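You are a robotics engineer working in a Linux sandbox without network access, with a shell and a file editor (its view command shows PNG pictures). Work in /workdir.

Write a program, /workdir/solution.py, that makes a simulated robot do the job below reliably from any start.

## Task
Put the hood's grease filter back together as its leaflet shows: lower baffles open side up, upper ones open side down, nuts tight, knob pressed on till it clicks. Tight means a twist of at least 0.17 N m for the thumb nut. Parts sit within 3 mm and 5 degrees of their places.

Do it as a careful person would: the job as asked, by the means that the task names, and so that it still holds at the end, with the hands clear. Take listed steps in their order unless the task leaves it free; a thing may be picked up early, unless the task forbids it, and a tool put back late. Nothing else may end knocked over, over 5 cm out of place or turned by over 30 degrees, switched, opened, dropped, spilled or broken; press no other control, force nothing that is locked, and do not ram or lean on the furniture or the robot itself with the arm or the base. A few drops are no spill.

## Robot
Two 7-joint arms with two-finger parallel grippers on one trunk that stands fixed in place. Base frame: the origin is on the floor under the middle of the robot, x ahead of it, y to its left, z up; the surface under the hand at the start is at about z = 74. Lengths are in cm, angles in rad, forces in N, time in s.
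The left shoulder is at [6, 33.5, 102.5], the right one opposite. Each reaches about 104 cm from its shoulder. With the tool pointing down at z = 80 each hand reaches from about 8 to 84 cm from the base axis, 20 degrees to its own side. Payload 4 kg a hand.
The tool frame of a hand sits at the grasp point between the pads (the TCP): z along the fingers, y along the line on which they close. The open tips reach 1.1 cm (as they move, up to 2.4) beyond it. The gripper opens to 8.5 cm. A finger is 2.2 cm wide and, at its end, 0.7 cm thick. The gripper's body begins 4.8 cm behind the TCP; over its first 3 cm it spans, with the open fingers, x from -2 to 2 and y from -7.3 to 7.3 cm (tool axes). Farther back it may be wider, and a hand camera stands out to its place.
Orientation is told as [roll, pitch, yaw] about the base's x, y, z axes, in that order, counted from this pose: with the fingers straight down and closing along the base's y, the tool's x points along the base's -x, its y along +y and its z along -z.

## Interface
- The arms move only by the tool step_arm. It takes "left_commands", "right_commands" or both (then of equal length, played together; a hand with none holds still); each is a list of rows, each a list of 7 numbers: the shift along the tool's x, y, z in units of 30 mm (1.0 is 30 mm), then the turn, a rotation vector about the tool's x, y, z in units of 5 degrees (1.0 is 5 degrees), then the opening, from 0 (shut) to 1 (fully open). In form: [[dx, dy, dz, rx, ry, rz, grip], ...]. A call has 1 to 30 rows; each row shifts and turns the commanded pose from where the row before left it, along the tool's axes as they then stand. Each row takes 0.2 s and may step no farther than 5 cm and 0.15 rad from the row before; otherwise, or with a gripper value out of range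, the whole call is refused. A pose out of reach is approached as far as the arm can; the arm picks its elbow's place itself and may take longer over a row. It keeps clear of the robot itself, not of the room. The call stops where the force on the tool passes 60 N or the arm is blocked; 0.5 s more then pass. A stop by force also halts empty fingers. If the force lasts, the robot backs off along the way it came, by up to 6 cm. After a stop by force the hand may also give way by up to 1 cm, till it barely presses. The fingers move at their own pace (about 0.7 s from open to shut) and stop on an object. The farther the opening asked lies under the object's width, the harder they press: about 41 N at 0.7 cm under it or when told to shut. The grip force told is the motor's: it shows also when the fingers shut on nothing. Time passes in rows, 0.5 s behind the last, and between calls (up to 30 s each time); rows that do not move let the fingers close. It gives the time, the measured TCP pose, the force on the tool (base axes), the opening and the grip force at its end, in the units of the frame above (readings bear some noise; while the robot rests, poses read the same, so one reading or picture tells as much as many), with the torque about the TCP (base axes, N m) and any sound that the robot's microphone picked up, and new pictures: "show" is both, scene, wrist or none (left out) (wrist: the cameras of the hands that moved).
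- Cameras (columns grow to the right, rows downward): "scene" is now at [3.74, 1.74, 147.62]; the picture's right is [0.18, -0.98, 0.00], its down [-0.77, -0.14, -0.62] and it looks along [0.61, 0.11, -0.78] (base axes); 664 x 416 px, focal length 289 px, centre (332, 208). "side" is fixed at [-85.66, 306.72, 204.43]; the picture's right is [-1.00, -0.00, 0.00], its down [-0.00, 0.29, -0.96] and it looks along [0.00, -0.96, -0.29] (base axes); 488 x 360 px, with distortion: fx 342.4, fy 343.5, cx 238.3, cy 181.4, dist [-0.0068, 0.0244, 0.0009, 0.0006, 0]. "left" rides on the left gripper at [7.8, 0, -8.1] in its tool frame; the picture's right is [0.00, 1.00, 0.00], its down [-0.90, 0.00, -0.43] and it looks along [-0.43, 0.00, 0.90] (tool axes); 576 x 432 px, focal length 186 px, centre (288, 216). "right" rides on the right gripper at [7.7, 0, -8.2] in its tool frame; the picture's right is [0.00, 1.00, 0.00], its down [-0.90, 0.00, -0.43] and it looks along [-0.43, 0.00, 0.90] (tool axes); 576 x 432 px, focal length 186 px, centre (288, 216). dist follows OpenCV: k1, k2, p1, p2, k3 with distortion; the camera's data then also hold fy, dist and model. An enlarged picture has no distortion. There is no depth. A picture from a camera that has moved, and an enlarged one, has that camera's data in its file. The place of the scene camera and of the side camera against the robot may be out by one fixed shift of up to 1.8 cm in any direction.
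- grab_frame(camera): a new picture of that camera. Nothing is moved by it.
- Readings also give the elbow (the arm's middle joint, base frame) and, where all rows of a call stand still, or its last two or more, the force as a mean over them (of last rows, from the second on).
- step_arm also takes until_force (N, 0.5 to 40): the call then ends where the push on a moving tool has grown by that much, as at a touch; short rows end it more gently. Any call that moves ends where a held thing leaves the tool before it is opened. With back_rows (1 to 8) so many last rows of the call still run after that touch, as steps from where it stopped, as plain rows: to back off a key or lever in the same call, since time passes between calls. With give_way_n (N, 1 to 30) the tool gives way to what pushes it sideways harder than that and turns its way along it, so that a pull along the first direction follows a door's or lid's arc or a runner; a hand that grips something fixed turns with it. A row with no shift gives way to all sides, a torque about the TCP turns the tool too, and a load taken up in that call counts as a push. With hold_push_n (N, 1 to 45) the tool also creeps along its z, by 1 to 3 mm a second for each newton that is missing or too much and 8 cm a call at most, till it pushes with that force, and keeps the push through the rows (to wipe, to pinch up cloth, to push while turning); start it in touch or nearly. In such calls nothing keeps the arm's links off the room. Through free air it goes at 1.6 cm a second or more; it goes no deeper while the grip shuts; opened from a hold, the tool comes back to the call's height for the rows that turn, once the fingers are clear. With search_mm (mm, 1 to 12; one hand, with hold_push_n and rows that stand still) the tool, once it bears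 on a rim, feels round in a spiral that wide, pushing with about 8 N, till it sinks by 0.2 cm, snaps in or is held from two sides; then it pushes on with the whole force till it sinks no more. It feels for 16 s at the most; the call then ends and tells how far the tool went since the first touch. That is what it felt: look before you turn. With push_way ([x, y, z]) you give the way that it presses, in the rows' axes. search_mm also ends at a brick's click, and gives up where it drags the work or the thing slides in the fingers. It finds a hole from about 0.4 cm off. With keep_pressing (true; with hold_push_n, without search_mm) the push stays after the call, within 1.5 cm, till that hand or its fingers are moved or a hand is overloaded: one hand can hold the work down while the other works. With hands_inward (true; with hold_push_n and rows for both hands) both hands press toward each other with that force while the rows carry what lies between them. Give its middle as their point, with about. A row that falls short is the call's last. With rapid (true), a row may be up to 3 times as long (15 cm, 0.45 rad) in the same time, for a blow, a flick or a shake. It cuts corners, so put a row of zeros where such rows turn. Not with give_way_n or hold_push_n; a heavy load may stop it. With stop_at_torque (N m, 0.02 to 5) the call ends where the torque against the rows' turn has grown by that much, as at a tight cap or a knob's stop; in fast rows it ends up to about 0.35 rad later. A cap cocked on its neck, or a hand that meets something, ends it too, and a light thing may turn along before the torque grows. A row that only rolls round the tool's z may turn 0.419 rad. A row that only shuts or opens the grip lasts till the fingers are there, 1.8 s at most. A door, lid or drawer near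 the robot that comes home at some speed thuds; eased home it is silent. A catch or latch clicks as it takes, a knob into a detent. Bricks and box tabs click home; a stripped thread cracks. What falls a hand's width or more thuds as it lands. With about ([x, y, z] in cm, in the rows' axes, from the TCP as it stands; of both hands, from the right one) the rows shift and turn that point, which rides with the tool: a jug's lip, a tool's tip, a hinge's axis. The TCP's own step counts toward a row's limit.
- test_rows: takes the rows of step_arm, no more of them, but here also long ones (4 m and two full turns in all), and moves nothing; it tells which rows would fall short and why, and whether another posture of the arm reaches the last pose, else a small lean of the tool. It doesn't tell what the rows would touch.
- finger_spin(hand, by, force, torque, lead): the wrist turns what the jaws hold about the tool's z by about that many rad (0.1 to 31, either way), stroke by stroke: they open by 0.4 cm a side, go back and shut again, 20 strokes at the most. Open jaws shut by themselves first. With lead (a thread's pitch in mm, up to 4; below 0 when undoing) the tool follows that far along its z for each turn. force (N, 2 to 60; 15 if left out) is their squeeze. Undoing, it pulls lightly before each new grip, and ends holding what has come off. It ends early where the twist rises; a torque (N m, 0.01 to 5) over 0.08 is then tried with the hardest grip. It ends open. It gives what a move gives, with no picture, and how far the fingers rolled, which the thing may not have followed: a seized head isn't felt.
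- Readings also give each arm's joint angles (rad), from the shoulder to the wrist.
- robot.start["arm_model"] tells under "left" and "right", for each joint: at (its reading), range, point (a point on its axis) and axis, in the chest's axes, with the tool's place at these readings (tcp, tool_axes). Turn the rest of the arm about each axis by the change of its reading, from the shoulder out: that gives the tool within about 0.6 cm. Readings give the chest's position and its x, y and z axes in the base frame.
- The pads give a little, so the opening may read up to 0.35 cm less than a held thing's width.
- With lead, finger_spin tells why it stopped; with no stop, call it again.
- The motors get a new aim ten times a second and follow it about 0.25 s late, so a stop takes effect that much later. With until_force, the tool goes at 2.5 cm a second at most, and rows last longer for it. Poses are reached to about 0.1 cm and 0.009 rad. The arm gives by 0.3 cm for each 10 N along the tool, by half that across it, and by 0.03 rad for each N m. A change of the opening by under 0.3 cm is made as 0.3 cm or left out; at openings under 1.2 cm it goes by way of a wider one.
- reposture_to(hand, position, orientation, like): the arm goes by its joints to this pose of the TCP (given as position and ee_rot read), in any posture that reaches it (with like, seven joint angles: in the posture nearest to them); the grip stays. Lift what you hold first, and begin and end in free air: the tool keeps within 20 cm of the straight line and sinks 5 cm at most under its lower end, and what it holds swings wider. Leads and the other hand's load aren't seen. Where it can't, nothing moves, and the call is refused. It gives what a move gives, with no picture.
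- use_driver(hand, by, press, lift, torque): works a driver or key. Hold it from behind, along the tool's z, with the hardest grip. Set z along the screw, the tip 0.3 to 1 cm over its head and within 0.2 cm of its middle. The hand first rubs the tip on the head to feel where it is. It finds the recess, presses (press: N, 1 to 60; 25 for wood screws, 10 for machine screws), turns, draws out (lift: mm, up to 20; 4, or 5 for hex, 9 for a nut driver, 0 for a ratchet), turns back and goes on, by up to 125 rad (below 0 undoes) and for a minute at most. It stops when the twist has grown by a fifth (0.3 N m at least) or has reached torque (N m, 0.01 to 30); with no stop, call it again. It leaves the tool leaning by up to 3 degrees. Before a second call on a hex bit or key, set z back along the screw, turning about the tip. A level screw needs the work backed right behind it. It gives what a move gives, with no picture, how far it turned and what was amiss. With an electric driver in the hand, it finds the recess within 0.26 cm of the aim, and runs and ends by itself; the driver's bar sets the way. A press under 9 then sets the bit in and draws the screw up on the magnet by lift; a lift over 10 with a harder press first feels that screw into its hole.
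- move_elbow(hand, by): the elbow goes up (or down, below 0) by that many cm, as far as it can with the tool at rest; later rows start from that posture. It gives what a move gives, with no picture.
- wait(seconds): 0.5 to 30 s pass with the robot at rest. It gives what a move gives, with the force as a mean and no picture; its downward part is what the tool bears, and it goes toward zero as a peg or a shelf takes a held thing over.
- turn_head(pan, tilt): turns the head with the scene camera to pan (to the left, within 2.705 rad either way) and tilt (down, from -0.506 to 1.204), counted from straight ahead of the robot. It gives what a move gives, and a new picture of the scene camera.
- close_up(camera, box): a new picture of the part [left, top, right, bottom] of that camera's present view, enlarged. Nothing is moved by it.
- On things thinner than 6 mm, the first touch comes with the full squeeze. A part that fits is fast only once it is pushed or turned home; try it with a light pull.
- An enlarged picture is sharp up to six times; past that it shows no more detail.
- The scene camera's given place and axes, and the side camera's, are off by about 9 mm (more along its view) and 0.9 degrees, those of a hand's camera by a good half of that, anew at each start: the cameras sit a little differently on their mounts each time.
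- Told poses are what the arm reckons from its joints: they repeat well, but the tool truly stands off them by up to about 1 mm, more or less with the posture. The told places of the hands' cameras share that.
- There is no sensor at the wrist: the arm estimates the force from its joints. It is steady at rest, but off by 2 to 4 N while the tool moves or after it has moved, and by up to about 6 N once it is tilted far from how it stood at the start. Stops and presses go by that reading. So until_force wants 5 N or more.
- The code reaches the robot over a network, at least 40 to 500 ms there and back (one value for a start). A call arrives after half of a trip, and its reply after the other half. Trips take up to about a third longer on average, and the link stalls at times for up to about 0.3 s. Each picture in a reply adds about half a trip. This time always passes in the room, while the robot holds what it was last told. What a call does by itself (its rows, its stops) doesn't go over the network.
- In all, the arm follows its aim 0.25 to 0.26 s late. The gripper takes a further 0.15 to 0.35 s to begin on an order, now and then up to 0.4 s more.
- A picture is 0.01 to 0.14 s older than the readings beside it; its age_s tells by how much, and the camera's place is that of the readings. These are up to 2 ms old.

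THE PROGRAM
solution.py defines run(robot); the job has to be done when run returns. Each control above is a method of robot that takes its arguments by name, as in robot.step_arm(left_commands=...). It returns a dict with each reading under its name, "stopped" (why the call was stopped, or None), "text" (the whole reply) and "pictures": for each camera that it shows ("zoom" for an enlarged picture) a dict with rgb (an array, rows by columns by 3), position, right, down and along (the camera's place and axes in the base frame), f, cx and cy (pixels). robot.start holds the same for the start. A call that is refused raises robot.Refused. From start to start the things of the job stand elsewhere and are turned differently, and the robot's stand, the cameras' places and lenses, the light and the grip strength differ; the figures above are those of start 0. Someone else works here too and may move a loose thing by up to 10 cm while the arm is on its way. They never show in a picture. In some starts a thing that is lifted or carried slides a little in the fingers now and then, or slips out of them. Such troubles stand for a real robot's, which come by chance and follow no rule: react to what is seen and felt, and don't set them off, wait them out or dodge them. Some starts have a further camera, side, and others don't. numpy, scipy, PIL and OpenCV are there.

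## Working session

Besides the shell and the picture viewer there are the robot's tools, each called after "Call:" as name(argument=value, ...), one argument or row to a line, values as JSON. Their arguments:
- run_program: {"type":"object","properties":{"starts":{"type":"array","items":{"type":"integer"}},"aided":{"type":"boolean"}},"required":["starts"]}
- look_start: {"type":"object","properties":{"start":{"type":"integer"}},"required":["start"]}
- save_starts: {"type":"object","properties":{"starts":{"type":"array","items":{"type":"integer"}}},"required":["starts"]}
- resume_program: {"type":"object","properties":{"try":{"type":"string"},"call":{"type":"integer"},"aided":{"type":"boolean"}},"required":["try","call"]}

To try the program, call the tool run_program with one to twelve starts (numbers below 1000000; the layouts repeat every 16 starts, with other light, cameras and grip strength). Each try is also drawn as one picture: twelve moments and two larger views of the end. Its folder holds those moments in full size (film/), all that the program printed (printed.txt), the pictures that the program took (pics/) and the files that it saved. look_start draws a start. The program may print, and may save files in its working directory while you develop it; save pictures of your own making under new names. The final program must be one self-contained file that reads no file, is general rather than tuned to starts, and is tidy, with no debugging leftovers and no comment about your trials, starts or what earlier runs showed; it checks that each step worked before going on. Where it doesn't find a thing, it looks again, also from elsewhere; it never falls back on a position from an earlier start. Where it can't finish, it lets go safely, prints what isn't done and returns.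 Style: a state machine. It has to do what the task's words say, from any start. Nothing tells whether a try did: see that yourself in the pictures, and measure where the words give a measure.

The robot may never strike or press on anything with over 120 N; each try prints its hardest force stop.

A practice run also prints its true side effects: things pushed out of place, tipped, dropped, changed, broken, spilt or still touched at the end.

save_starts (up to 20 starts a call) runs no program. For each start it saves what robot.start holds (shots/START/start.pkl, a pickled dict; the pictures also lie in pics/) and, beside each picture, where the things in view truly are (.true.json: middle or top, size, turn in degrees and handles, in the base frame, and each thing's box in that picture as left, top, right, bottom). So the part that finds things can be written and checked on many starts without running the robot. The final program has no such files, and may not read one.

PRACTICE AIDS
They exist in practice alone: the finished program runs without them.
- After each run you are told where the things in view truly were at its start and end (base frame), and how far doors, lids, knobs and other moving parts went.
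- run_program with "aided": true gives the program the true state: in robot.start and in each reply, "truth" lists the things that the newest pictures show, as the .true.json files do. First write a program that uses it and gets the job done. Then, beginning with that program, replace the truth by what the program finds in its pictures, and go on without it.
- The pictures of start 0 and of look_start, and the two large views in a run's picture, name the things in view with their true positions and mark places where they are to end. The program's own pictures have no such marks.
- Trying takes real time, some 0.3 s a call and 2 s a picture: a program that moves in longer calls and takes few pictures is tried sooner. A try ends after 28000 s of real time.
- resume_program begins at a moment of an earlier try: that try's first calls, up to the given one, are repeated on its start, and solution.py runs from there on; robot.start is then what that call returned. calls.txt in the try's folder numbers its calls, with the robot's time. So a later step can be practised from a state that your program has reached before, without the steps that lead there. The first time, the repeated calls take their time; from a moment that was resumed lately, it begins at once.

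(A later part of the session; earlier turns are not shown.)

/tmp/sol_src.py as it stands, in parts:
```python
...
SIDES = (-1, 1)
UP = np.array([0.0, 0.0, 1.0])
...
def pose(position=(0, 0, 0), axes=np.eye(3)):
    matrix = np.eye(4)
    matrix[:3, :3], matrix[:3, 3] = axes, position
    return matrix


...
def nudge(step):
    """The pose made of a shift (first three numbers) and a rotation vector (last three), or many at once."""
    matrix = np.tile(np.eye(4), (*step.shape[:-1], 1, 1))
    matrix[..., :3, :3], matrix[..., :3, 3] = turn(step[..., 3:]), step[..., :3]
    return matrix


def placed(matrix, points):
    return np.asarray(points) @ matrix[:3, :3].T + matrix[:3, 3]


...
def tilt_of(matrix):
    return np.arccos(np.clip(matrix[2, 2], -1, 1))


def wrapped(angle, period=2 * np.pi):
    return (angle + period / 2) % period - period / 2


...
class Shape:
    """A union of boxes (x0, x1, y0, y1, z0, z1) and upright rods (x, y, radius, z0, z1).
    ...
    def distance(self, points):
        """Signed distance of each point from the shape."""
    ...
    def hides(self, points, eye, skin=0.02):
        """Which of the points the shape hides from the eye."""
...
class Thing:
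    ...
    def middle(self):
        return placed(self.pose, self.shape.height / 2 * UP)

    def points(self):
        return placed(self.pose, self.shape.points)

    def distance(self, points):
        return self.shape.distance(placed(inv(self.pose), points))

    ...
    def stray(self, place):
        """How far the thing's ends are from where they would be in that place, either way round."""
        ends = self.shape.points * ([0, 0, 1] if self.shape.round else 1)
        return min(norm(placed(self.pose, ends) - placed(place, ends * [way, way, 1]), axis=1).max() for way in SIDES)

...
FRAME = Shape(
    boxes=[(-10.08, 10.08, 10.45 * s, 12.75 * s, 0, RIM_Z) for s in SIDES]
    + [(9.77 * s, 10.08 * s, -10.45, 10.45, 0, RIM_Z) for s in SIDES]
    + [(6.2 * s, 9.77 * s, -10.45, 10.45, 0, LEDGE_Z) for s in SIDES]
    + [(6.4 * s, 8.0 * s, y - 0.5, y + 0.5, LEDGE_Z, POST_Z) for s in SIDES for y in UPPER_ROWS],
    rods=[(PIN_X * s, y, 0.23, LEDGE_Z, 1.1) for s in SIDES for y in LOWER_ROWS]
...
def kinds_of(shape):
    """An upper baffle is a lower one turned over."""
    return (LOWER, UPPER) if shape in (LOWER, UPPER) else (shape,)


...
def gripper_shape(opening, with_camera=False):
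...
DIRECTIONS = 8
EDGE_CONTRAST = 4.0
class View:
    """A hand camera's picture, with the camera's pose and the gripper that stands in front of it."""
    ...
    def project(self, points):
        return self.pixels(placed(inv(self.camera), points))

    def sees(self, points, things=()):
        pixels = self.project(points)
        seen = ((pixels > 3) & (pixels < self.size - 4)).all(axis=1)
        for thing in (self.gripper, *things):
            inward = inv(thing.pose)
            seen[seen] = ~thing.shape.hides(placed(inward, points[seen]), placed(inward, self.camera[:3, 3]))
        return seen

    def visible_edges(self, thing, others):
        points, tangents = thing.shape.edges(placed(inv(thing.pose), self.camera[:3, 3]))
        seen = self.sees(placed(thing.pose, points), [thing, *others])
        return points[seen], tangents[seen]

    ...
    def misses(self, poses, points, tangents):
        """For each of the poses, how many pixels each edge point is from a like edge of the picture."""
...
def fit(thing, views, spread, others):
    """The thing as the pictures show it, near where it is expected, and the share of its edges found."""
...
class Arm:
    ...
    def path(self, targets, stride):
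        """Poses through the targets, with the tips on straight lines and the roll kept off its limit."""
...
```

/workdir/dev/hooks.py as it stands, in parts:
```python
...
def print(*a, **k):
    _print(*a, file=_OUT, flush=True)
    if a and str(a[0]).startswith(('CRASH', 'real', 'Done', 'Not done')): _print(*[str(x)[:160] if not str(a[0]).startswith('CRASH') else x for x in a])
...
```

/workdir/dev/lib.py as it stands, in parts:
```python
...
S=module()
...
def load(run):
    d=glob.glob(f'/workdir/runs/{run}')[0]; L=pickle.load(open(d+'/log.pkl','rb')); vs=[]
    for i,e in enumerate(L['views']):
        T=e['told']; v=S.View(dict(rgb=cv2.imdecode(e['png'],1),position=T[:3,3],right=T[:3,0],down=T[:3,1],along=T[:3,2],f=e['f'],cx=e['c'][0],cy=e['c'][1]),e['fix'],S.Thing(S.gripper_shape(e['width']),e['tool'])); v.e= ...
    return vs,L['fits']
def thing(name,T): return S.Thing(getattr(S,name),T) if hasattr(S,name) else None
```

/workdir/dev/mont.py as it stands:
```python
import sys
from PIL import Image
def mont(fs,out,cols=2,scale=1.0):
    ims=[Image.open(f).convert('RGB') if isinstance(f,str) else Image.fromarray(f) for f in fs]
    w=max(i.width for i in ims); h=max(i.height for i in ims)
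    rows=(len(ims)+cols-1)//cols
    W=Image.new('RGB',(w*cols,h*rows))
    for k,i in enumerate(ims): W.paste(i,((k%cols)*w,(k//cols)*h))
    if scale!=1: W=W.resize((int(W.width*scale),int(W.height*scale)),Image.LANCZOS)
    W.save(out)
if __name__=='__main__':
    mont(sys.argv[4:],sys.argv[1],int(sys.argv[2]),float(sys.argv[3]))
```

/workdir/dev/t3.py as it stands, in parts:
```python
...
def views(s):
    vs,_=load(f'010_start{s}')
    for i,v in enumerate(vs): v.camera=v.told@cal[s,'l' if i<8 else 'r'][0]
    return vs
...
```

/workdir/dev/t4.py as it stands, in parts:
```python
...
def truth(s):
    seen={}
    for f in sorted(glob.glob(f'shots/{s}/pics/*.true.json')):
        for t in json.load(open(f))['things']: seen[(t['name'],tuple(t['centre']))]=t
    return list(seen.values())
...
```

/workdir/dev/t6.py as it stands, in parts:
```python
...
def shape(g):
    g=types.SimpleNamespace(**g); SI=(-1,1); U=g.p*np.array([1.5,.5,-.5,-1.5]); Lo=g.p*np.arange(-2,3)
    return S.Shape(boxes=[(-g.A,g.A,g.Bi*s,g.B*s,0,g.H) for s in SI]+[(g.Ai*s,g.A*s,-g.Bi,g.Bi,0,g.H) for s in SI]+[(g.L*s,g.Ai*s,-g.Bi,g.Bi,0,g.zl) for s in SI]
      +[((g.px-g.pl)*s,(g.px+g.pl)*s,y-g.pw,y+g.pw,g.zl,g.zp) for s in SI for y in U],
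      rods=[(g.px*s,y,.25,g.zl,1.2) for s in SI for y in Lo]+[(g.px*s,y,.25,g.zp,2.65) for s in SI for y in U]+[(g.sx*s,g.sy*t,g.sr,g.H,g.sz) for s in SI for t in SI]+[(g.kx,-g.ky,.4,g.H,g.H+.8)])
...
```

View /workdir/pics/a.png

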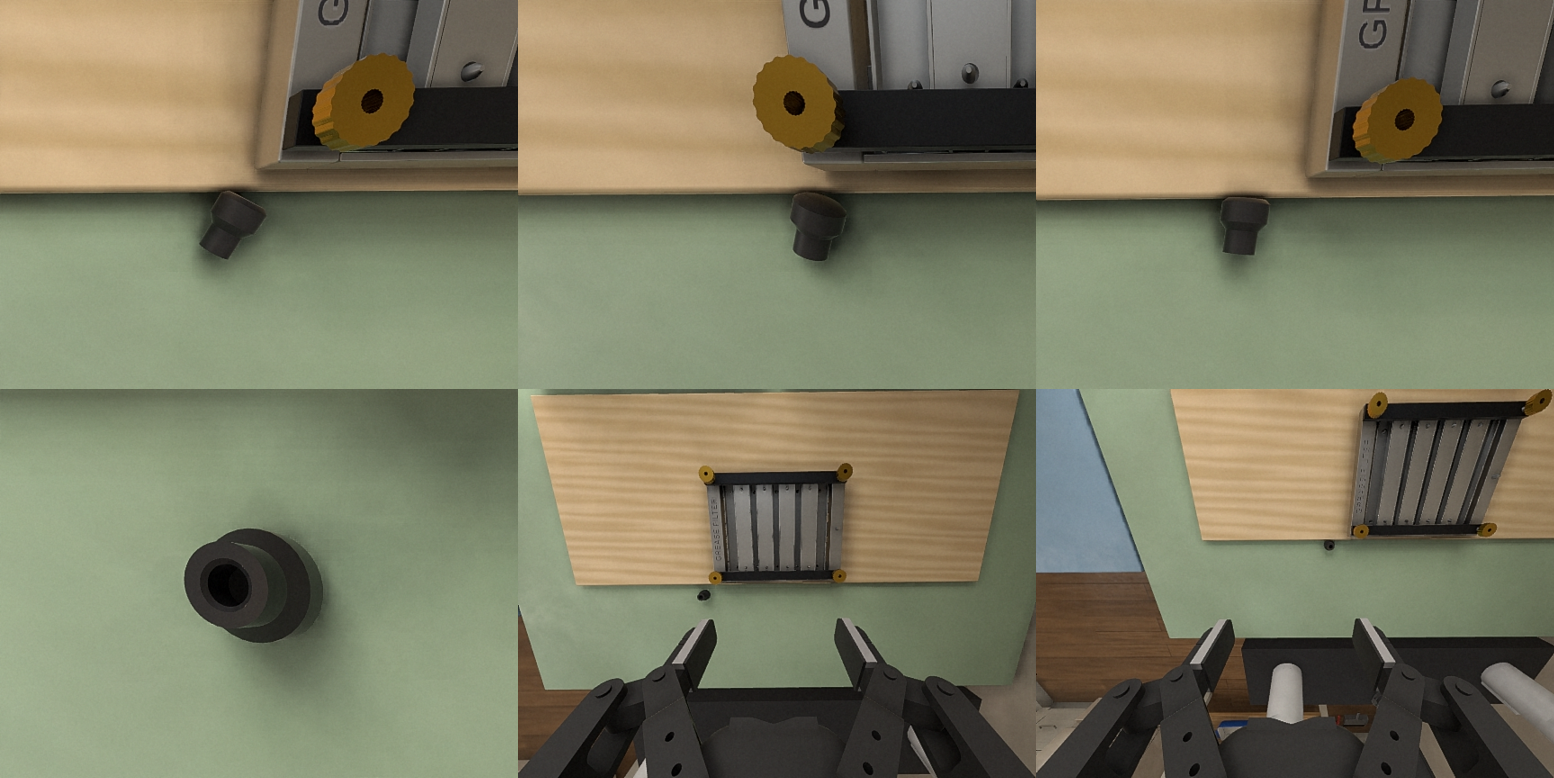

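```bash
cd /workdir/dev; cp -r ../src ../old/src_015; cat > notes.py <<'E'
from lib import *
def unpack(p):
    name,T,geo=p
    return S.Thing(getattr(S,name) if geo is None else S.Shape(geo[0].reshape(-1,6),[tuple(r) for r in geo[1]]),T)
def cases(*runs):
    for pat in runs:
      for d in sorted(glob.glob(f'/workdir/runs/{pat}')):
        run=os.path.basename(d); L=pickle.load(open(d+'/log.pkl','rb'))
        for i,n in enumerate(L['notes']):
            vs=[]
            for k in n['views']:
                e=L['views'][k]; T=e['told']
                v=S.View(dict(rgb=cv2.imdecode(e['png'],1),position=T[:3,3],right=T[:3,0],down=T[:3,1],along=T[:3,2],f=e['f'],cx=e['c'][0],cy=e['c'][1]),e['fix'],S.Thing(S.gripper_shape(round(e['width'],1)),e['tool'])); v.e=e; v.id=k; vs.append(v)
            yield types.SimpleNamespace(run=run,i=i,part=unpack(n['part']),views=vs,ground=[unpack(g) for g in n['ground']],seen=unpack(n['seen']),q=n['q'],truth=n['truth'],note=n)
def name(s): return next(k for k in('LOWER','UPPER','BAR','NUT','KNOB') if getattr(S,k) is s)
E
cat > w1.py <<'E'
from notes import *
import time, itertools
from numpy.linalg import inv,norm
def strange_lines(view, known):
    grey=np.uint8(np.clip(view.image.mean(axis=2),0,255))
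    segs=cv2.createLineSegmentDetector(cv2.LSD_REFINE_STD,1.0,0.6,1.0).detect(grey)[0].reshape(-1,2,2)
    mask=np.zeros(view.size[::-1],np.uint8)
    for t in known:
        p,tg=view.visible_edges(t,[o for o in known if o is not t])
        ends=view.project(S.placed(t.pose,np.stack([p-0.45*tg,p+0.45*tg],1)))
        cv2.polylines(mask,np.int32(np.rint(np.clip(ends,-999,1999)*4)),False,1,2,shift=2)
    return segs,mask
ims=[]
for c in cases('015_start0','015_start2','015_start8'):
    if c.part.shape.round or (c.run[-1],c.i) not in (('0',0),('0',8),('2',0),('2',1),('8',4),('8',1)): continue
    v=c.views[0]; t=time.time()
    segs,mask=strange_lines(v,c.ground[1:]); 
    im=v.rgb.copy(); im[mask>0]=im[mask>0]*0.5+np.array([0,0,120])
    for a,b in segs:
        L=norm(a-b)
        if L<25: continue
        P=np.rint(np.linspace(a,b,30)).astype(int).clip(0,v.size-1); k=mask[P[:,1],P[:,0]].mean()
        cv2.line(im,tuple(np.rint(a).astype(int).tolist()),tuple(np.rint(b).astype(int).tolist()),(255,0,0) if k<0.6 else (0,255,0),1)
    print(c.run,c.i,len(segs),time.time()-t); ims.append(im)
mont(ims,'/workdir/pics/a.png',3,1)
E
python3 w1.py
```

```text
015_start0 0 693 0.15050840377807617
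015_start0 8 656 0.10361289978027344
015_start2 0 432 0.20341086387634277
015_start2 1 470 0.20455288887023926
015_start8 1 458 0.16241908073425293
015_start8 4 333 0.17022180557250977
```

View /workdir/pics/a.png

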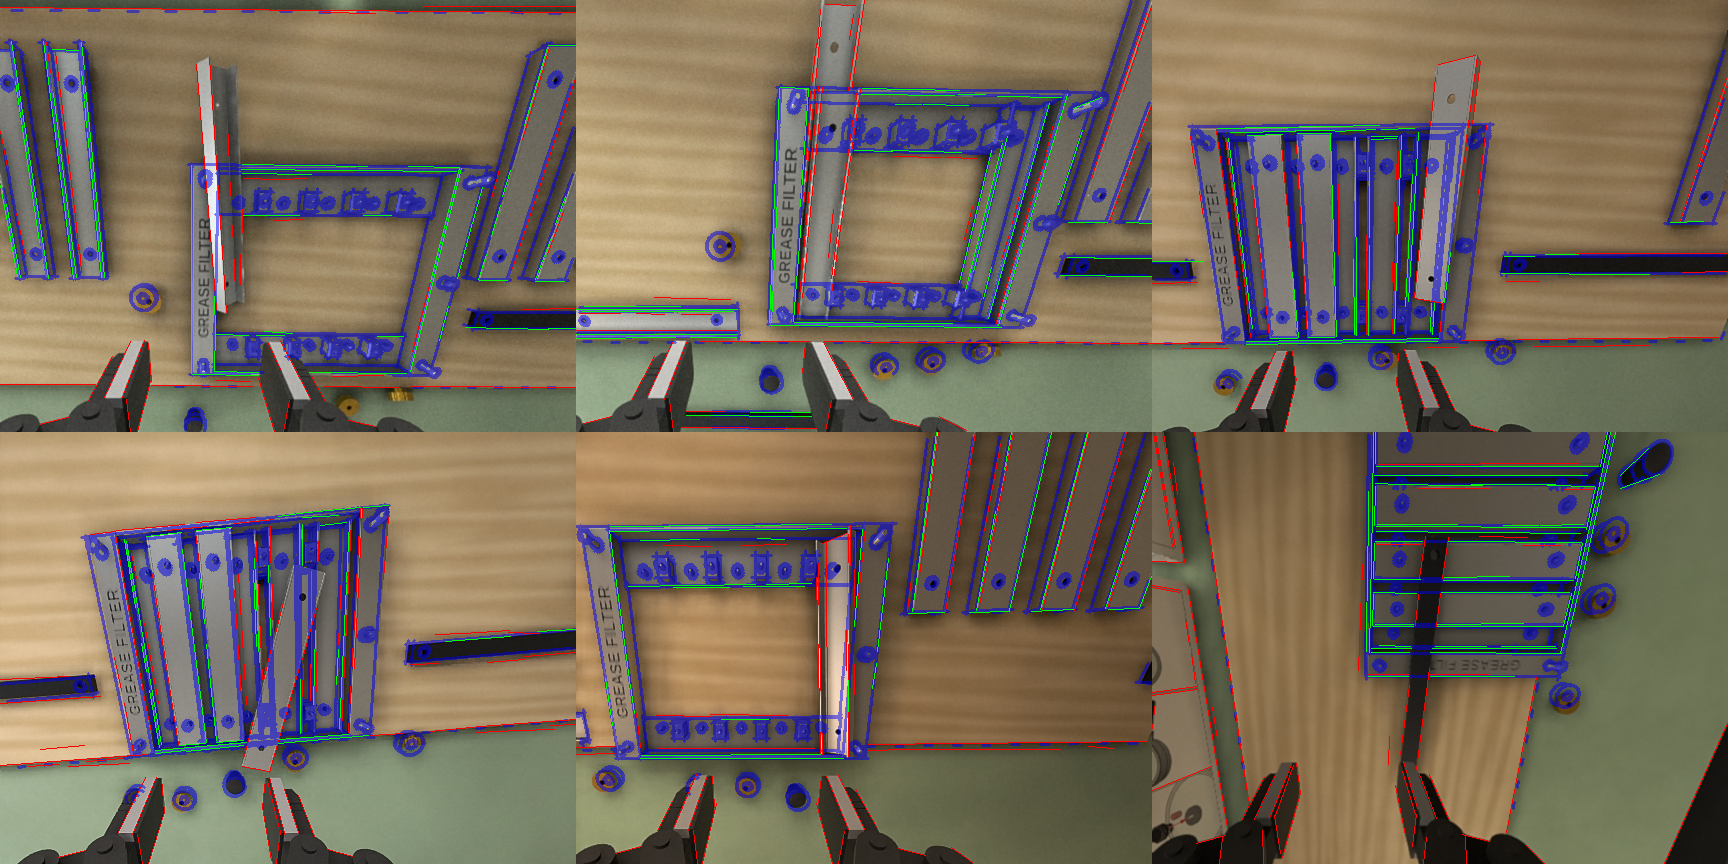

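```bash
cd /workdir/dev; cat > w2.py <<'E'
from notes import *
import time, itertools, copy
from numpy.linalg import inv,norm
from sol import *
def accounted(view, known):
    mask=np.zeros(view.size[::-1],np.uint8)
    for t in known:
        p,tg=view.visible_edges(t,[o for o in known if o is not t])
        ends=view.project(placed(t.pose,np.stack([p-0.35*tg,p+0.35*tg],1)))
        cv2.polylines(mask,np.int32(np.rint(np.clip(ends,-999,1999)*4)),False,1,2,shift=2)
    return mask>0
def rays(view,pix):
    return np.concatenate([(pix-view.centre)/view.focal,np.ones((*pix.shape[:-1],1))],-1)@view.camera[:3,:3].T
def strange_rays(view,mask):
    grey=np.uint8(np.clip(view.image.mean(axis=2),0,255))
    segs=cv2.createLineSegmentDetector(cv2.LSD_REFINE_STD,1.0,0.6,1.0).detect(grey)[0].reshape(-1,2,2)
    P=np.rint(np.linspace(segs[:,0],segs[:,1],30)).astype(int).clip(0,view.size-1)
    strange=norm(segs[:,0]-segs[:,1],axis=1)*(1.05-mask[P[...,1],P[...,0]].mean(axis=0))
    return rays(view,segs[np.argsort(-strange)[:NSEG]])
def lines3d(views,masks):
    R=[strange_rays(v,m) for v,m in zip(views,masks)]; out=[]
    for a,b in ((0,1),(1,0)):
        ea,eb=views[a].camera[:3,3],views[b].camera[:3,3]
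        for ra,rb in itertools.product(R[a],R[b]):
            n=np.cross(*rb); ends=ea+ra*((eb-ea)@n/(ra@n+1e-12))[:,None]
            way=np.cross(ends-eb,rb[0])@n, np.cross(rb[1],ends-eb)@n
            overlap=(way[0]<0).any() and (way[1]<0).any()
            if overlap and 73.6<ends[:,2].min() and ends[:,2].max()<82 and 2.5<norm(ends[0]-ends[1])<26 and abs(ends[0,2]-ends[1,2])<0.45*norm(ends[0]-ends[1]): out.append(ends)
    return np.array(out)
def seeds(shape,lines,n,rnd):
    a,b=lines[rnd.integers(len(lines),size=n)].transpose(1,0,2)
    L=norm(b-a,axis=1,keepdims=True); x=(b-a)/L; y=np.cross(UP,x); y/=norm(y,axis=1,keepdims=True)
    T=np.tile(np.eye(4),(n,1,1)); T[:,:3,:3]=np.stack([x,y,np.cross(x,y)],2); T[:,:3,3]=(a+b)/2
    roll=np.zeros((n,6)); roll[:,3]=np.clip(rnd.normal(0,0.6,n),-1.6,1.6)
    sh=np.zeros((n,6)); slack=np.maximum(shape.half_length-L[:,0]/2,0.2)
    sh[:,0]=slack*np.clip(rnd.uniform(-1.5,1.5,n),-1,1); sh[:,1]=rnd.choice(SIDES,n)*shape.half_width; sh[:,2]=-rnd.integers(2,size=n)*shape.height
    return T@nudge(roll)@nudge(sh)
def score(shape,T,views,rnd):
    k=rnd.permutation(len(shape.points))[:NP]; P,G=shape.points[k],shape.tangents[k]
    ang=np.arange(24)*np.pi/12
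    vis=np.array([~shape.hides(P,20*np.array([0.2,np.cos(a),np.sin(a)])) for a in ang])
    s=0
    for v in views:
        eye=np.einsum('nij,ni->nj',T[:,:3,:3],v.camera[:3,3]-T[:,:3,3])
        b=np.rint(np.arctan2(eye[:,2],eye[:,1])*12/np.pi).astype(int)%24
        m=v.misses(T,P,G)
        s=s+(vis[b]*(1/(1+(m/2)**2)-0.25)).sum(axis=1)
    return s
def hits(view,thing,p,t):
    if not len(p): return np.zeros(0)
    return view.misses(thing.pose[None],p,t)[0]<1.5
def gain(thing,views,known,base=0.6):
    g=0
    for v in views:
        g+=(hits(v,thing,*v.visible_edges(thing,known))-base).sum()
        for o in known:
            if o.distance([thing.middle])[0]>thing.shape.radius+3: continue
            p,t=v.cache.setdefault(id(o),None) or v.cache.__setitem__(id(o),v.visible_edges(o,[x for x in known if x is not o])) or v.cache[id(o)]
            hid=~v.sees(placed(o.pose,p),[thing])
            g-=(hits(v,o,p[hid],t[hid])-base).sum()
    return g
NSEG,NP,NS,NFIT=25,120,15000,8
def wide(part,views,ground,verbose=False):
    known=ground[1:]; rnd=np.random.default_rng(0)
    masks=[accounted(v,known) for v in views]; st=[]
    for v,m in zip(views,masks):
        v.cache={}
        s=copy.copy(v); s.__dict__.pop('edge_distances',None)
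        slopes = np.stack([cv2.Sobel(v.image, cv2.CV_32F, *order) for order in ((1, 0), (0, 1))])
        strongest = (slopes ** 2).sum(axis=0).argmax(axis=2)
        dx, dy = np.take_along_axis(slopes, strongest[None, ..., None], axis=3)[..., 0]
        edges = (cv2.Canny(dx.astype(np.int16), dy.astype(np.int16), 5 * EDGE_CONTRAST, 10 * EDGE_CONTRAST,L2gradient=True) > 0)&~m
        facing = np.arctan2(dy, dx) * DIRECTIONS / np.pi
        ms = (edges & (abs(wrapped(facing - k, DIRECTIONS)) < 1) for k in range(DIRECTIONS))
        s.edge_distances=np.minimum([cv2.distanceTransform(np.uint8(~mask), cv2.DIST_L2, 3) for mask in ms], 1000)
        st.append(s)
    lines=lines3d(views,masks); res=[]
    for shape in kinds_of(part.shape):
        T=seeds(shape,lines,NS,rnd); sc=score(shape,T,st,rnd); kept=[]
        for i in np.argsort(-sc)[:1500]:
            t=Thing(shape,T[i]); core=placed(t.pose,[(x,0,shape.height/2) for x in np.linspace(-9,9,7)])
            if all(t.stray(k.pose)>1.0 for k in kept):
                kept.append(t)
                if len(kept)==NFIT: break
        for r,t in enumerate(kept):
            seen,q=fit(t,views,(0.4,0.15,0.15,0.1,0.012,0.012),known)
            res.append((gain(seen,views,known),q,seen,r,min(o.distance(seen.points()).min() for o in ground)))
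    res.sort(key=lambda r:-r[0])
    return res,len(lines)
if __name__=='__main__':
  last=None
  for c in cases(*sys.argv[1:]):
    if c.part.shape.round: continue
    t=time.time(); res,nl=wide(c.part,c.views,c.ground); tr=c.truth
    print(c.run[4:],c.i,'truth',tr and (tr['centre'],tr['tilt']),'lines',nl,f'{time.time()-t:.0f}s')
    shown=[]
    for g,q,s,r,gap in res:
        if any(s.shape is o.shape and s.stray(o.pose)<0.5 for o in shown): continue
        shown.append(s)
        print(f'     g={g:.0f} q={q:.2f} {name(s.shape)} {s.middle.round(1)} tilt {np.degrees(tilt_of(s.pose)):.0f} rank {r} gap {gap:.2f}', 'OK' if tr and norm(s.middle-tr['centre'])<0.35 else '')
        if len(shown)==2: break
E
python3 w2.py '015*'
```

```text
start0 0 truth ([67.0, 11.3, 78.4], 45) lines 22 6s
     g=240 q=0.87 LOWER [67.  11.3 78.4] tilt 45 rank 0 gap 0.08 OK
     g=131 q=0.79 UPPER [66.8 11.3 78.1] tilt 49 rank 0 gap -0.28 OK
start0 1 truth ([67.0, 11.3, 78.4], 45) lines 20 6s
     g=233 q=0.91 LOWER [67.1 11.3 78.4] tilt 45 rank 4 gap 0.05 OK
     g=120 q=0.74 UPPER [67.1 11.3 78.3] tilt 49 rank 1 gap -0.10 OK
start0 2 truth ([67.0, 11.3, 78.4], 45) lines 30 12s
     g=228 q=0.88 LOWER [67.  11.3 78.4] tilt 45 rank 0 gap 0.07 OK
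     g=107 q=0.73 UPPER [67.  11.3 78.3] tilt 48 rank 3 gap -0.11 OK
start0 3 truth ([67.0, 11.3, 78.4], 45) lines 13 12s
     g=238 q=0.88 LOWER [67.  11.3 78.4] tilt 45 rank 0 gap 0.05 OK
     g=119 q=0.70 LOWER [64.4 11.  77.8] tilt 45 rank 6 gap -0.51 
start0 4 truth ([63.6, 4.8, 77.5], 19) lines 95 6s
     g=242 q=0.96 LOWER [66.4 10.  77.4] tilt 10 rank 0 gap 0.03 
     g=234 q=0.94 LOWER [63.6  4.8 77.6] tilt 20 rank 1 gap 0.01 OK
start0 5 truth ([57.7, 3.3, 77.2], 10) lines 75 12s
     g=265 q=0.95 LOWER [57.7  3.4 77.3] tilt 11 rank 1 gap 0.00 OK
     g=214 q=0.95 LOWER [66.3 10.  77.4] tilt 10 rank 0 gap 0.01 
start0 6 truth ([60.1, -6.8, 77.5], 3) lines 79 12s
     g=212 q=0.96 LOWER [66.3 10.1 77.4] tilt 10 rank 7 gap 0.03 
     g=201 q=0.88 LOWER [60.1 -6.8 77.5] tilt 3 rank 1 gap -0.01 OK
start0 7 truth ([60.2, 10.0, 77.7], 9) lines 74 8s
     g=226 q=0.91 LOWER [60.3  9.9 77.7] tilt 9 rank 0 gap -0.04 OK
     g=162 q=0.73 LOWER [60.2  9.7 77.5] tilt 17 rank 1 gap -0.52 OK
start0 8 truth ([60.2, 10.1, 77.7], 9) lines 65 12s
     g=200 q=0.88 LOWER [60.2 10.1 77.7] tilt 9 rank 0 gap -0.03 OK
     g=155 q=0.80 LOWER [60.2 10.3 77.7] tilt 14 rank 5 gap -0.22 OK
start11 0 truth ([60.5, 3.7, 76.8], 180) lines 55 11s
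     g=383 q=0.84 UPPER [60.6  3.7 76.9] tilt 0 rank 4 gap -0.07 OK
     g=325 q=0.62 UPPER [60.5  3.8 77.5] tilt 2 rank 6 gap 0.20 
start2 0 truth ([62.6, -2.8, 78.2], 144) lines 62 5s
     g=253 q=0.95 UPPER [62.7 -2.7 78.2] tilt 36 rank 7 gap -0.04 OK
     g=85 q=0.97 LOWER [58.6  2.3 76.2] tilt 3 rank 5 gap -0.23 
start2 1 truth ([55.3, 3.3, 77.8], 178) lines 55 6s
     g=73 q=0.71 UPPER [59.1 16.8 79. ] tilt 73 rank 6 gap 0.00 
     g=64 q=0.61 UPPER [59.2 14.2 79.8] tilt 78 rank 7 gap 0.64 
start3 0 truth ([60.5, 10.0, 77.1], 14) lines 27 11s
     g=201 q=0.85 LOWER [60.4 10.1 77.4] tilt 17 rank 3 gap 0.07 OK
     g=66 q=0.90 LOWER [ 47.1 -17.6  73.9] tilt 50 rank 0 gap -1.58 
start3 1 truth ([60.5, 10.0, 77.1], 14) lines 43 10s
     g=47 q=0.62 LOWER [49.3  1.7 76.8] tilt 7 rank 4 gap -0.09 
     g=45 q=0.60 LOWER [49.6  1.6 77.6] tilt 11 rank 1 gap -0.12 
start3 2 truth ([70.0, -21.8, 75.8], 180) lines 41 5s
     g=42 q=0.73 UPPER [ 69.9 -21.7  75.9] tilt 0 rank 2 gap 0.08 OK
     g=5 q=0.68 UPPER [ 69.9 -21.9  75.6] tilt 12 rank 1 gap -0.53 OK
start4 0 truth ([60.8, 15.1, 77.8], 2) lines 49 10s
     g=278 q=0.94 LOWER [60.8 15.1 77.8] tilt 2 rank 0 gap 0.00 OK
     g=216 q=0.80 LOWER [60.6 15.1 77.5] tilt 3 rank 2 gap -0.03 
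start6 0 truth ([61.7, 9.2, 77.9], 21) lines 57 7s
     g=338 q=0.92 LOWER [61.8  9.3 77.9] tilt 22 rank 0 gap -0.07 OK
     g=179 q=0.59 LOWER [61.8  9.1 77.9] tilt 14 rank 7 gap -0.08 OK
start7 0 truth ([63.5, 0.8, 77.7], 178) lines 10 8s
     g=298 q=0.83 UPPER [63.4  0.8 77.7] tilt 8 rank 6 gap -0.08 OK
     g=247 q=0.70 LOWER [63.4  0.7 78.8] tilt 2 rank 1 gap 0.25 
start7 1 truth ([62.3, -5.6, 76.8], 180) lines 22 5s
     g=56 q=0.51 LOWER [62.5 -5.7 77.1] tilt 1 rank 3 gap -0.48 
     g=22 q=0.68 UPPER [48.5 22.2 78.7] tilt 60 rank 1 gap 0.88 
start7 2 truth ([62.3, -9.8, 76.8], 180) lines 19 12s
     g=394 q=0.86 UPPER [62.4 -9.8 76.8] tilt 1 rank 0 gap 0.03 OK
     g=356 q=0.63 UPPER [62.4 -9.7 77.1] tilt 12 rank 2 gap -0.02 OK
start8 0 truth ([68.4, 7.2, 77.6], 11) lines 45 11s
     g=217 q=0.94 LOWER [68.5  7.2 77.7] tilt 11 rank 7 gap -0.00 OK
     g=163 q=0.84 LOWER [68.5  7.3 77.4] tilt 12 rank 3 gap -0.40 OK
start8 1 truth ([60.9, -10.2, 77.5], 40) lines 53 5s
     g=247 q=0.90 LOWER [ 60.9 -10.2  77.7] tilt 41 rank 5 gap 0.03 OK
     g=141 q=0.78 UPPER [ 60.9 -10.1  77.6] tilt 40 rank 3 gap 0.01 OK
start8 2 truth ([56.3, 11.1, 78.0], 0) lines 28 9s
     g=167 q=0.93 LOWER [56.3 11.2 78. ] tilt 3 rank 3 gap -0.06 OK
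     g=119 q=0.77 LOWER [56.3 11.2 78.2] tilt 7 rank 7 gap 0.03 OK
start8 3 truth ([61.2, -8.3, 78.3], 45) lines 18 10s
     g=362 q=0.92 LOWER [61.2 -8.2 78.3] tilt 46 rank 0 gap 0.11 OK
     g=238 q=0.73 UPPER [60.9 -8.2 78.2] tilt 48 rank 0 gap 0.17 OK
start8 4 truth ([65.5, 12.7, 77.7], 9) lines 31 5s
     g=111 q=0.79 BAR [65.5 12.7 77.6] tilt 9 rank 2 gap -0.08 OK
     g=21 q=0.66 BAR [90.6 15.3 74.3] tilt 43 rank 0 gap -3.58 
```

```bash
cd /workdir/dev; cat > w3.py <<'E'
import w2
from w2 import *
def edges_of(v):
    slopes = np.stack([cv2.Sobel(v.image, cv2.CV_32F, *order) for order in ((1, 0), (0, 1))])
    strongest = (slopes ** 2).sum(axis=0).argmax(axis=2)
    dx, dy = np.take_along_axis(slopes, strongest[None, ..., None], axis=3)[..., 0]
    return (cv2.Canny(dx.astype(np.int16), dy.astype(np.int16), 5 * EDGE_CONTRAST, 10 * EDGE_CONTRAST,L2gradient=True) > 0)
ims=[]
for c in cases('015_start2','015_start3','015_start7'):
    if (c.run[-1],c.i) not in (('2',1),('3',1),('7',1)): continue
    for v in c.views:
        m=accounted(v,c.ground[1:]); e=edges_of(v)
        im=v.rgb.copy(); im[e&~m]=(255,0,0); im[e&m]=(0,200,0)
        ims.append(im)
mont([ims[i] for i in (0,2,4,1,3,5)],'/workdir/pics/a.png',3,1)
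E
python3 w3.py
```

```text
(no output)
```

View /workdir/pics/a.png

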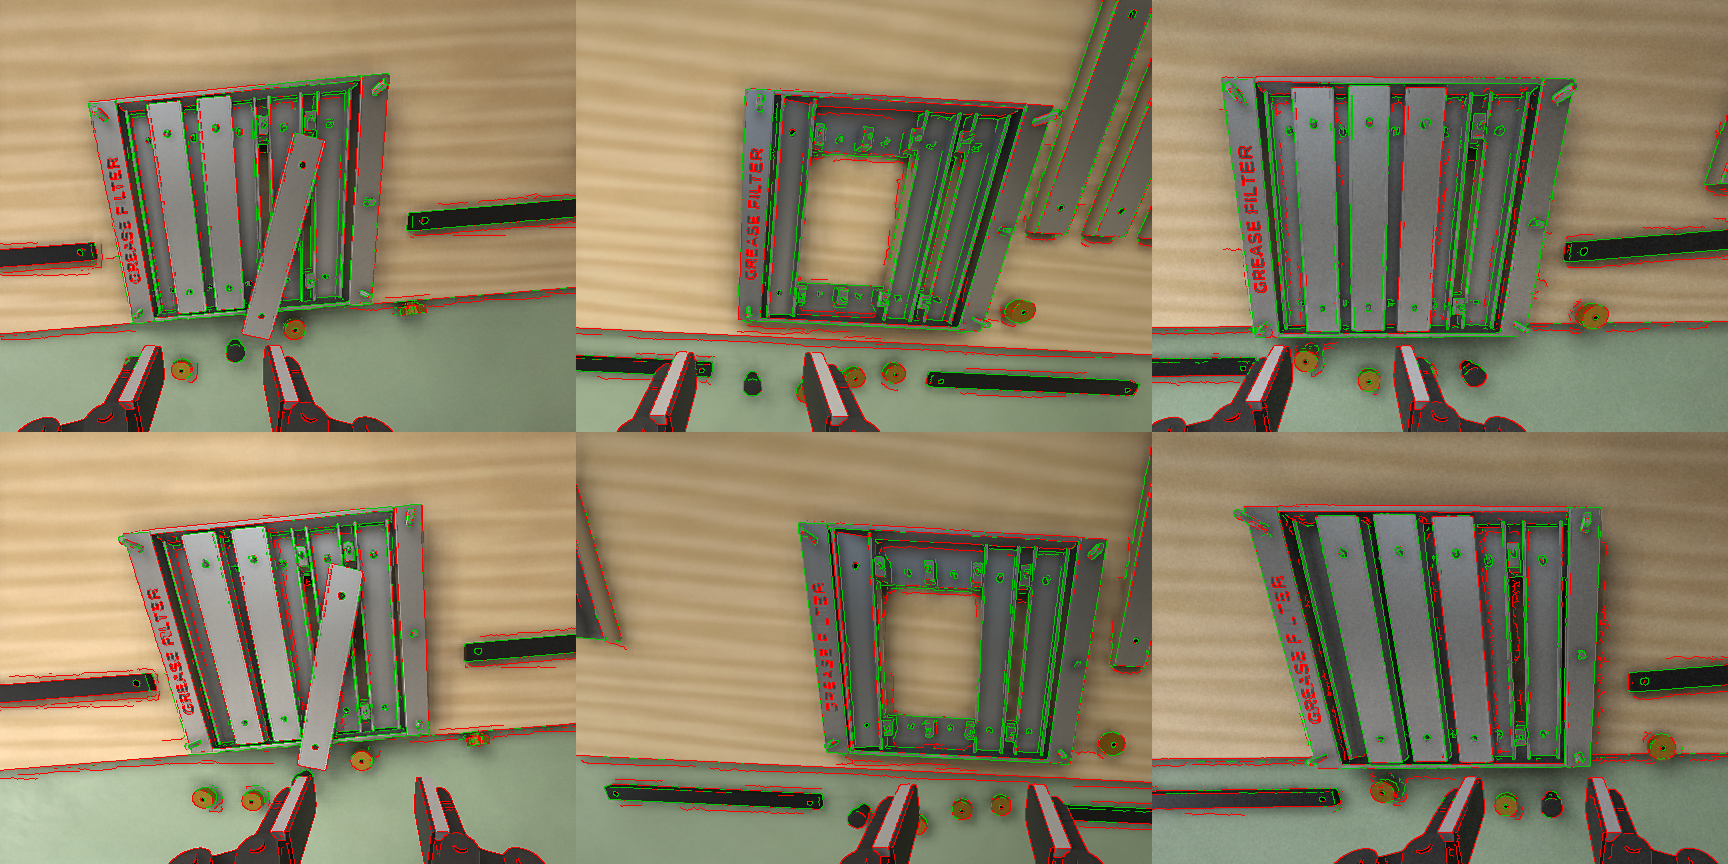

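```bash
cd /workdir/dev; cat > w4.py <<'E'
from notes import *
import time, itertools, copy
from numpy.linalg import inv,norm
from sol import *
from w2 import rays, seeds, accounted
P=dict(nseg=40,ns=20000,npnt=120,nfit=6,base=0.6,cb=0.3,wd=1.0,cs=2.0)
for a in sys.argv[1:]:
    if '=' in a: k,v=a.split('='); P[k]=eval(v)
def segments(view):
    grey=np.uint8(np.clip(view.image.mean(axis=2),0,255))
    segs=cv2.createLineSegmentDetector(cv2.LSD_REFINE_STD,1.0,0.6,1.0).detect(grey)[0].reshape(-1,2,2)
    return segs[norm(segs[:,0]-segs[:,1],axis=1)>20]
def lines3d(views):
    R=[rays(v,segments(v)) for v in views]; out=[]
    for a,b in ((0,1),(1,0)):
        ea,eb=views[a].camera[:3,3],views[b].camera[:3,3]
        n=np.cross(R[b][:,0],R[b][:,1])
        ends=ea+R[a][:,None]*(((eb-ea)@n.T)[None,:,None]/np.einsum('aej,bj->abe',R[a],n))[...,None]
        w0=(np.cross(ends-eb,R[b][None,:,None,0])*n[None,:,None]).sum(-1); w1=(np.cross(R[b][None,:,None,1],ends-eb)*n[None,:,None]).sum(-1)
        d=ends[:,:,1]-ends[:,:,0]; L=norm(d,axis=2)
        ok=(w0<0).any(2)&(w1<0).any(2)&(abs(ends[...,2]-77.6)<4).all(2)&(L>2.5)&(L<26)&(abs(d[...,2])<0.35*L)
        out.append(ends[ok])
    return np.concatenate(out)
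def known_edges(view,known):
    pts=[];h=[]
    for t in known:
        p,tg=view.visible_edges(t,[o for o in known if o is not t])
        if len(p): pts.append(placed(t.pose,p)); h.append(view.misses(t.pose[None],p,tg)[0]<2.1)
    return np.concatenate(pts),np.concatenate(h)
def score(shape,T,views,rnd,K):
    k=rnd.permutation(len(shape.points))[:P['npnt']]; Pt,G=shape.points[k],shape.tangents[k]
    ang=np.arange(24)*np.pi/12
    vis=np.array([~shape.hides(Pt,20*np.array([0.2,np.cos(a),np.sin(a)])) for a in ang])
    s=0
    spine=np.array([(x,0,shape.height/2,1) for x in np.linspace(-1,1,12)*(shape.half_length-0.8)])
    sp=np.einsum('nij,pj->npi',T,spine)[...,:3]
    for v,(kp,kh) in zip(views,K):
        eye=np.einsum('nij,ni->nj',T[:,:3,:3],v.camera[:3,3]-T[:,:3,3])
        b=np.rint(np.arctan2(eye[:,2],eye[:,1])*12/np.pi).astype(int)%24
        m=v.misses(T,Pt,G)
        s=s+(vis[b]*(1/(1+(m/P['cs'])**2)-P['cb'])).sum(axis=1)*len(shape.points)/len(Pt)
        D=np.zeros(v.size[::-1],np.float32); px=np.rint(v.project(kp)).astype(int); np.add.at(D,(px[:,1],px[:,0]),P['base']-kh)
        sc=v.focal/20; D=cv2.GaussianBlur(D,(0,0),0.6*shape.half_width*sc)*sc**2*4*shape.half_length*shape.half_width
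        px=np.clip(np.rint(v.project(sp)),0,v.size-1).astype(int)
        s=s+P['wd']*D[px[...,1],px[...,0]].mean(axis=1)
    return s
def gain(thing,views,known,K):
    g=0
    for v,(kp,kh) in zip(views,K):
        p,t=v.visible_edges(thing,known)
        if len(p): g+=((v.misses(thing.pose[None],p,t)[0]<1.5)-P['base']).sum()
        g-=(kh[~v.sees(kp,[thing])]-P['base']).sum()
    return g
def wide(part,views,ground,truth=None):
    known=ground[1:]; rnd=np.random.default_rng(0)
    fr=next(t for t in known if t.shape is FRAME); i=known.index(fr)
    new,_=fit(fr,views,(0.2,0.2,0.05,0.002,0.002,0.01),known); d=new.pose@inv(fr.pose)
    for t in known[i:]:
        if t is fr or (abs(placed(inv(new.pose),t.position))<[10,12.7,9]).all(): t.pose=d@t.pose
    K=[known_edges(v,known) for v in views]
    lines=lines3d(views); res=[]; info=''
    lines=lines[norm(lines.mean(axis=1)-part.middle,axis=1)<18]
    for shape in kinds_of(part.shape):
        T=seeds(shape,lines,P['ns'],rnd); sc=score(shape,T,views,rnd,K); kept=[]; order=np.argsort(-sc)
        if truth is not None and truth.shape is shape:
            near=[r for r,i in enumerate(order) if norm(T[i][:3,3]-truth.position)<1.2 and Thing(shape,T[i]).stray(truth.pose)<0.9]; info=f'near {len(near)} best rank {near[:2]}'
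        for i in order[:1500]:
            t=Thing(shape,T[i])
            if all(t.stray(k.pose)>1.0 for k in kept):
                kept.append(t)
                if len(kept)==P['nfit']: break
        for r,t in enumerate(kept):
            seen,q=fit(t,views,(0.4,0.15,0.15,0.1,0.012,0.012),known)
            res.append((gain(seen,views,known,K),q,seen,r,min(o.distance(seen.points()).min() for o in ground)))
    res.sort(key=lambda r:-r[0])
    return res,f'{len(lines)} {info}'
if __name__=='__main__':
  for c in cases(*[a for a in sys.argv[1:] if '=' not in a]):
    if c.part.shape.round or (c.run[-1]=='0' and c.i in (1,2,3,5,7)): continue
    tr=c.truth; good=c.seen if tr and norm(c.seen.middle-tr['centre'])<0.3 and c.q>0.7 else None
    t=time.time(); res,nl=wide(c.part,c.views,c.ground,good)
    g,q,s,r,gap=res[0]; nxt=next(x for x in res if x[2].shape is not s.shape or s.stray(x[2].pose)>0.5)
    print(c.run[4:],c.i,'OK ' if tr and norm(s.middle-tr['centre'])<0.35 else 'BAD',tr['tilt'],f'| g={g:.0f} q={q:.2f} {name(s.shape)} {s.middle.round(1)} tilt {np.degrees(tilt_of(s.pose)):.0f} rank {r} gap {gap:.2f} | next {nxt[0]:.0f} {nxt[1]:.2f} |',nl,f'{time.time()-t:.0f}s')
E
python3 w4.py '015*'
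```

```text
start0 0 OK  45 | g=220 q=0.87 LOWER [67.  11.3 78.4] tilt 45 rank 0 gap 0.08 | next 111 0.78 | 102  7s
start0 4 OK  19 | g=236 q=0.94 LOWER [63.6  4.8 77.6] tilt 20 rank 0 gap 0.00 | next 235 0.96 | 278 near 130 best rank [0, 2] 12s
start0 6 BAD 3 | g=204 q=0.96 LOWER [66.3 10.1 77.4] tilt 10 rank 2 gap -0.02 | next 185 0.81 | 199 near 225 best rank [0, 1] 10s
start0 8 OK  9 | g=183 q=0.89 LOWER [60.2 10.1 77.8] tilt 9 rank 0 gap -0.04 | next 154 0.83 | 255 near 74 best rank [0, 1] 7s
start11 0 OK  180 | g=354 q=0.84 UPPER [60.6  3.7 76.9] tilt 3 rank 5 gap 0.02 | next 279 0.65 | 626 near 22 best rank [0, 1] 8s
start2 0 OK  144 | g=219 q=0.95 UPPER [62.7 -2.7 78.2] tilt 36 rank 0 gap -0.02 | next 101 0.49 | 387 near 12 best rank [0, 1] 8s
start2 1 OK  178 | g=335 q=0.74 UPPER [55.4  3.2 77.9] tilt 4 rank 0 gap 0.09 | next 302 0.77 | 434 near 4 best rank [0, 1] 6s
start3 0 OK  14 | g=126 q=0.85 LOWER [60.3 10.1 77.3] tilt 16 rank 0 gap 0.01 | next 102 0.80 | 307  10s
start3 1 OK  14 | g=130 q=0.85 LOWER [60.4 10.  77.2] tilt 17 rank 0 gap 0.04 | next 78 0.47 | 421 near 123 best rank [0, 1] 12s
start3 2 OK  180 | g=42 q=0.67 UPPER [ 69.9 -21.7  75.9] tilt 1 rank 0 gap -0.02 | next 34 0.72 | 372 near 14 best rank [0, 2] 6s
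start4 0 OK  2 | g=263 q=0.91 LOWER [60.8 15.1 77.8] tilt 2 rank 0 gap 0.03 | next 246 0.86 | 315 near 117 best rank [0, 1] 9s
start6 0 OK  21 | g=300 q=0.93 LOWER [61.8  9.3 77.9] tilt 22 rank 1 gap -0.14 | next 203 0.78 | 495 near 56 best rank [0, 1] 10s
start7 0 OK  178 | g=267 q=0.88 UPPER [63.4  0.8 77.8] tilt 2 rank 1 gap 0.01 | next 216 0.70 | 499 near 12 best rank [0, 1] 7s
start7 1 OK  180 | g=378 q=0.78 UPPER [62.4 -5.6 76.8] tilt 0 rank 0 gap -0.02 | next 354 0.63 | 439 near 19 best rank [0, 1] 7s
start7 2 OK  180 | g=391 q=0.85 UPPER [62.4 -9.8 76.8] tilt 0 rank 0 gap 0.06 | next 339 0.61 | 319 near 27 best rank [0, 1] 12s
start8 0 OK  11 | g=219 q=0.95 LOWER [68.4  7.2 77.7] tilt 11 rank 1 gap -0.00 | next 108 0.81 | 192 near 98 best rank [0, 1] 8s
start8 1 OK  40 | g=214 q=0.91 LOWER [ 60.9 -10.2  77.6] tilt 40 rank 0 gap 0.02 | next 109 0.80 | 220 near 78 best rank [0, 1] 6s
start8 2 OK  0 | g=165 q=0.94 LOWER [56.3 11.2 78. ] tilt 2 rank 2 gap -0.05 | next 100 0.86 | 132 near 115 best rank [0, 1] 12s
start8 3 OK  45 | g=348 q=0.91 LOWER [61.2 -8.2 78.3] tilt 46 rank 0 gap 0.11 | next 220 0.74 | 202 near 21 best rank [0, 1] 9s
start8 4 OK  9 | g=111 q=0.77 BAR [65.5 12.7 77.6] tilt 9 rank 5 gap -0.01 | next 97 0.37 | 136 near 9 best rank [7, 99] 3s
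```

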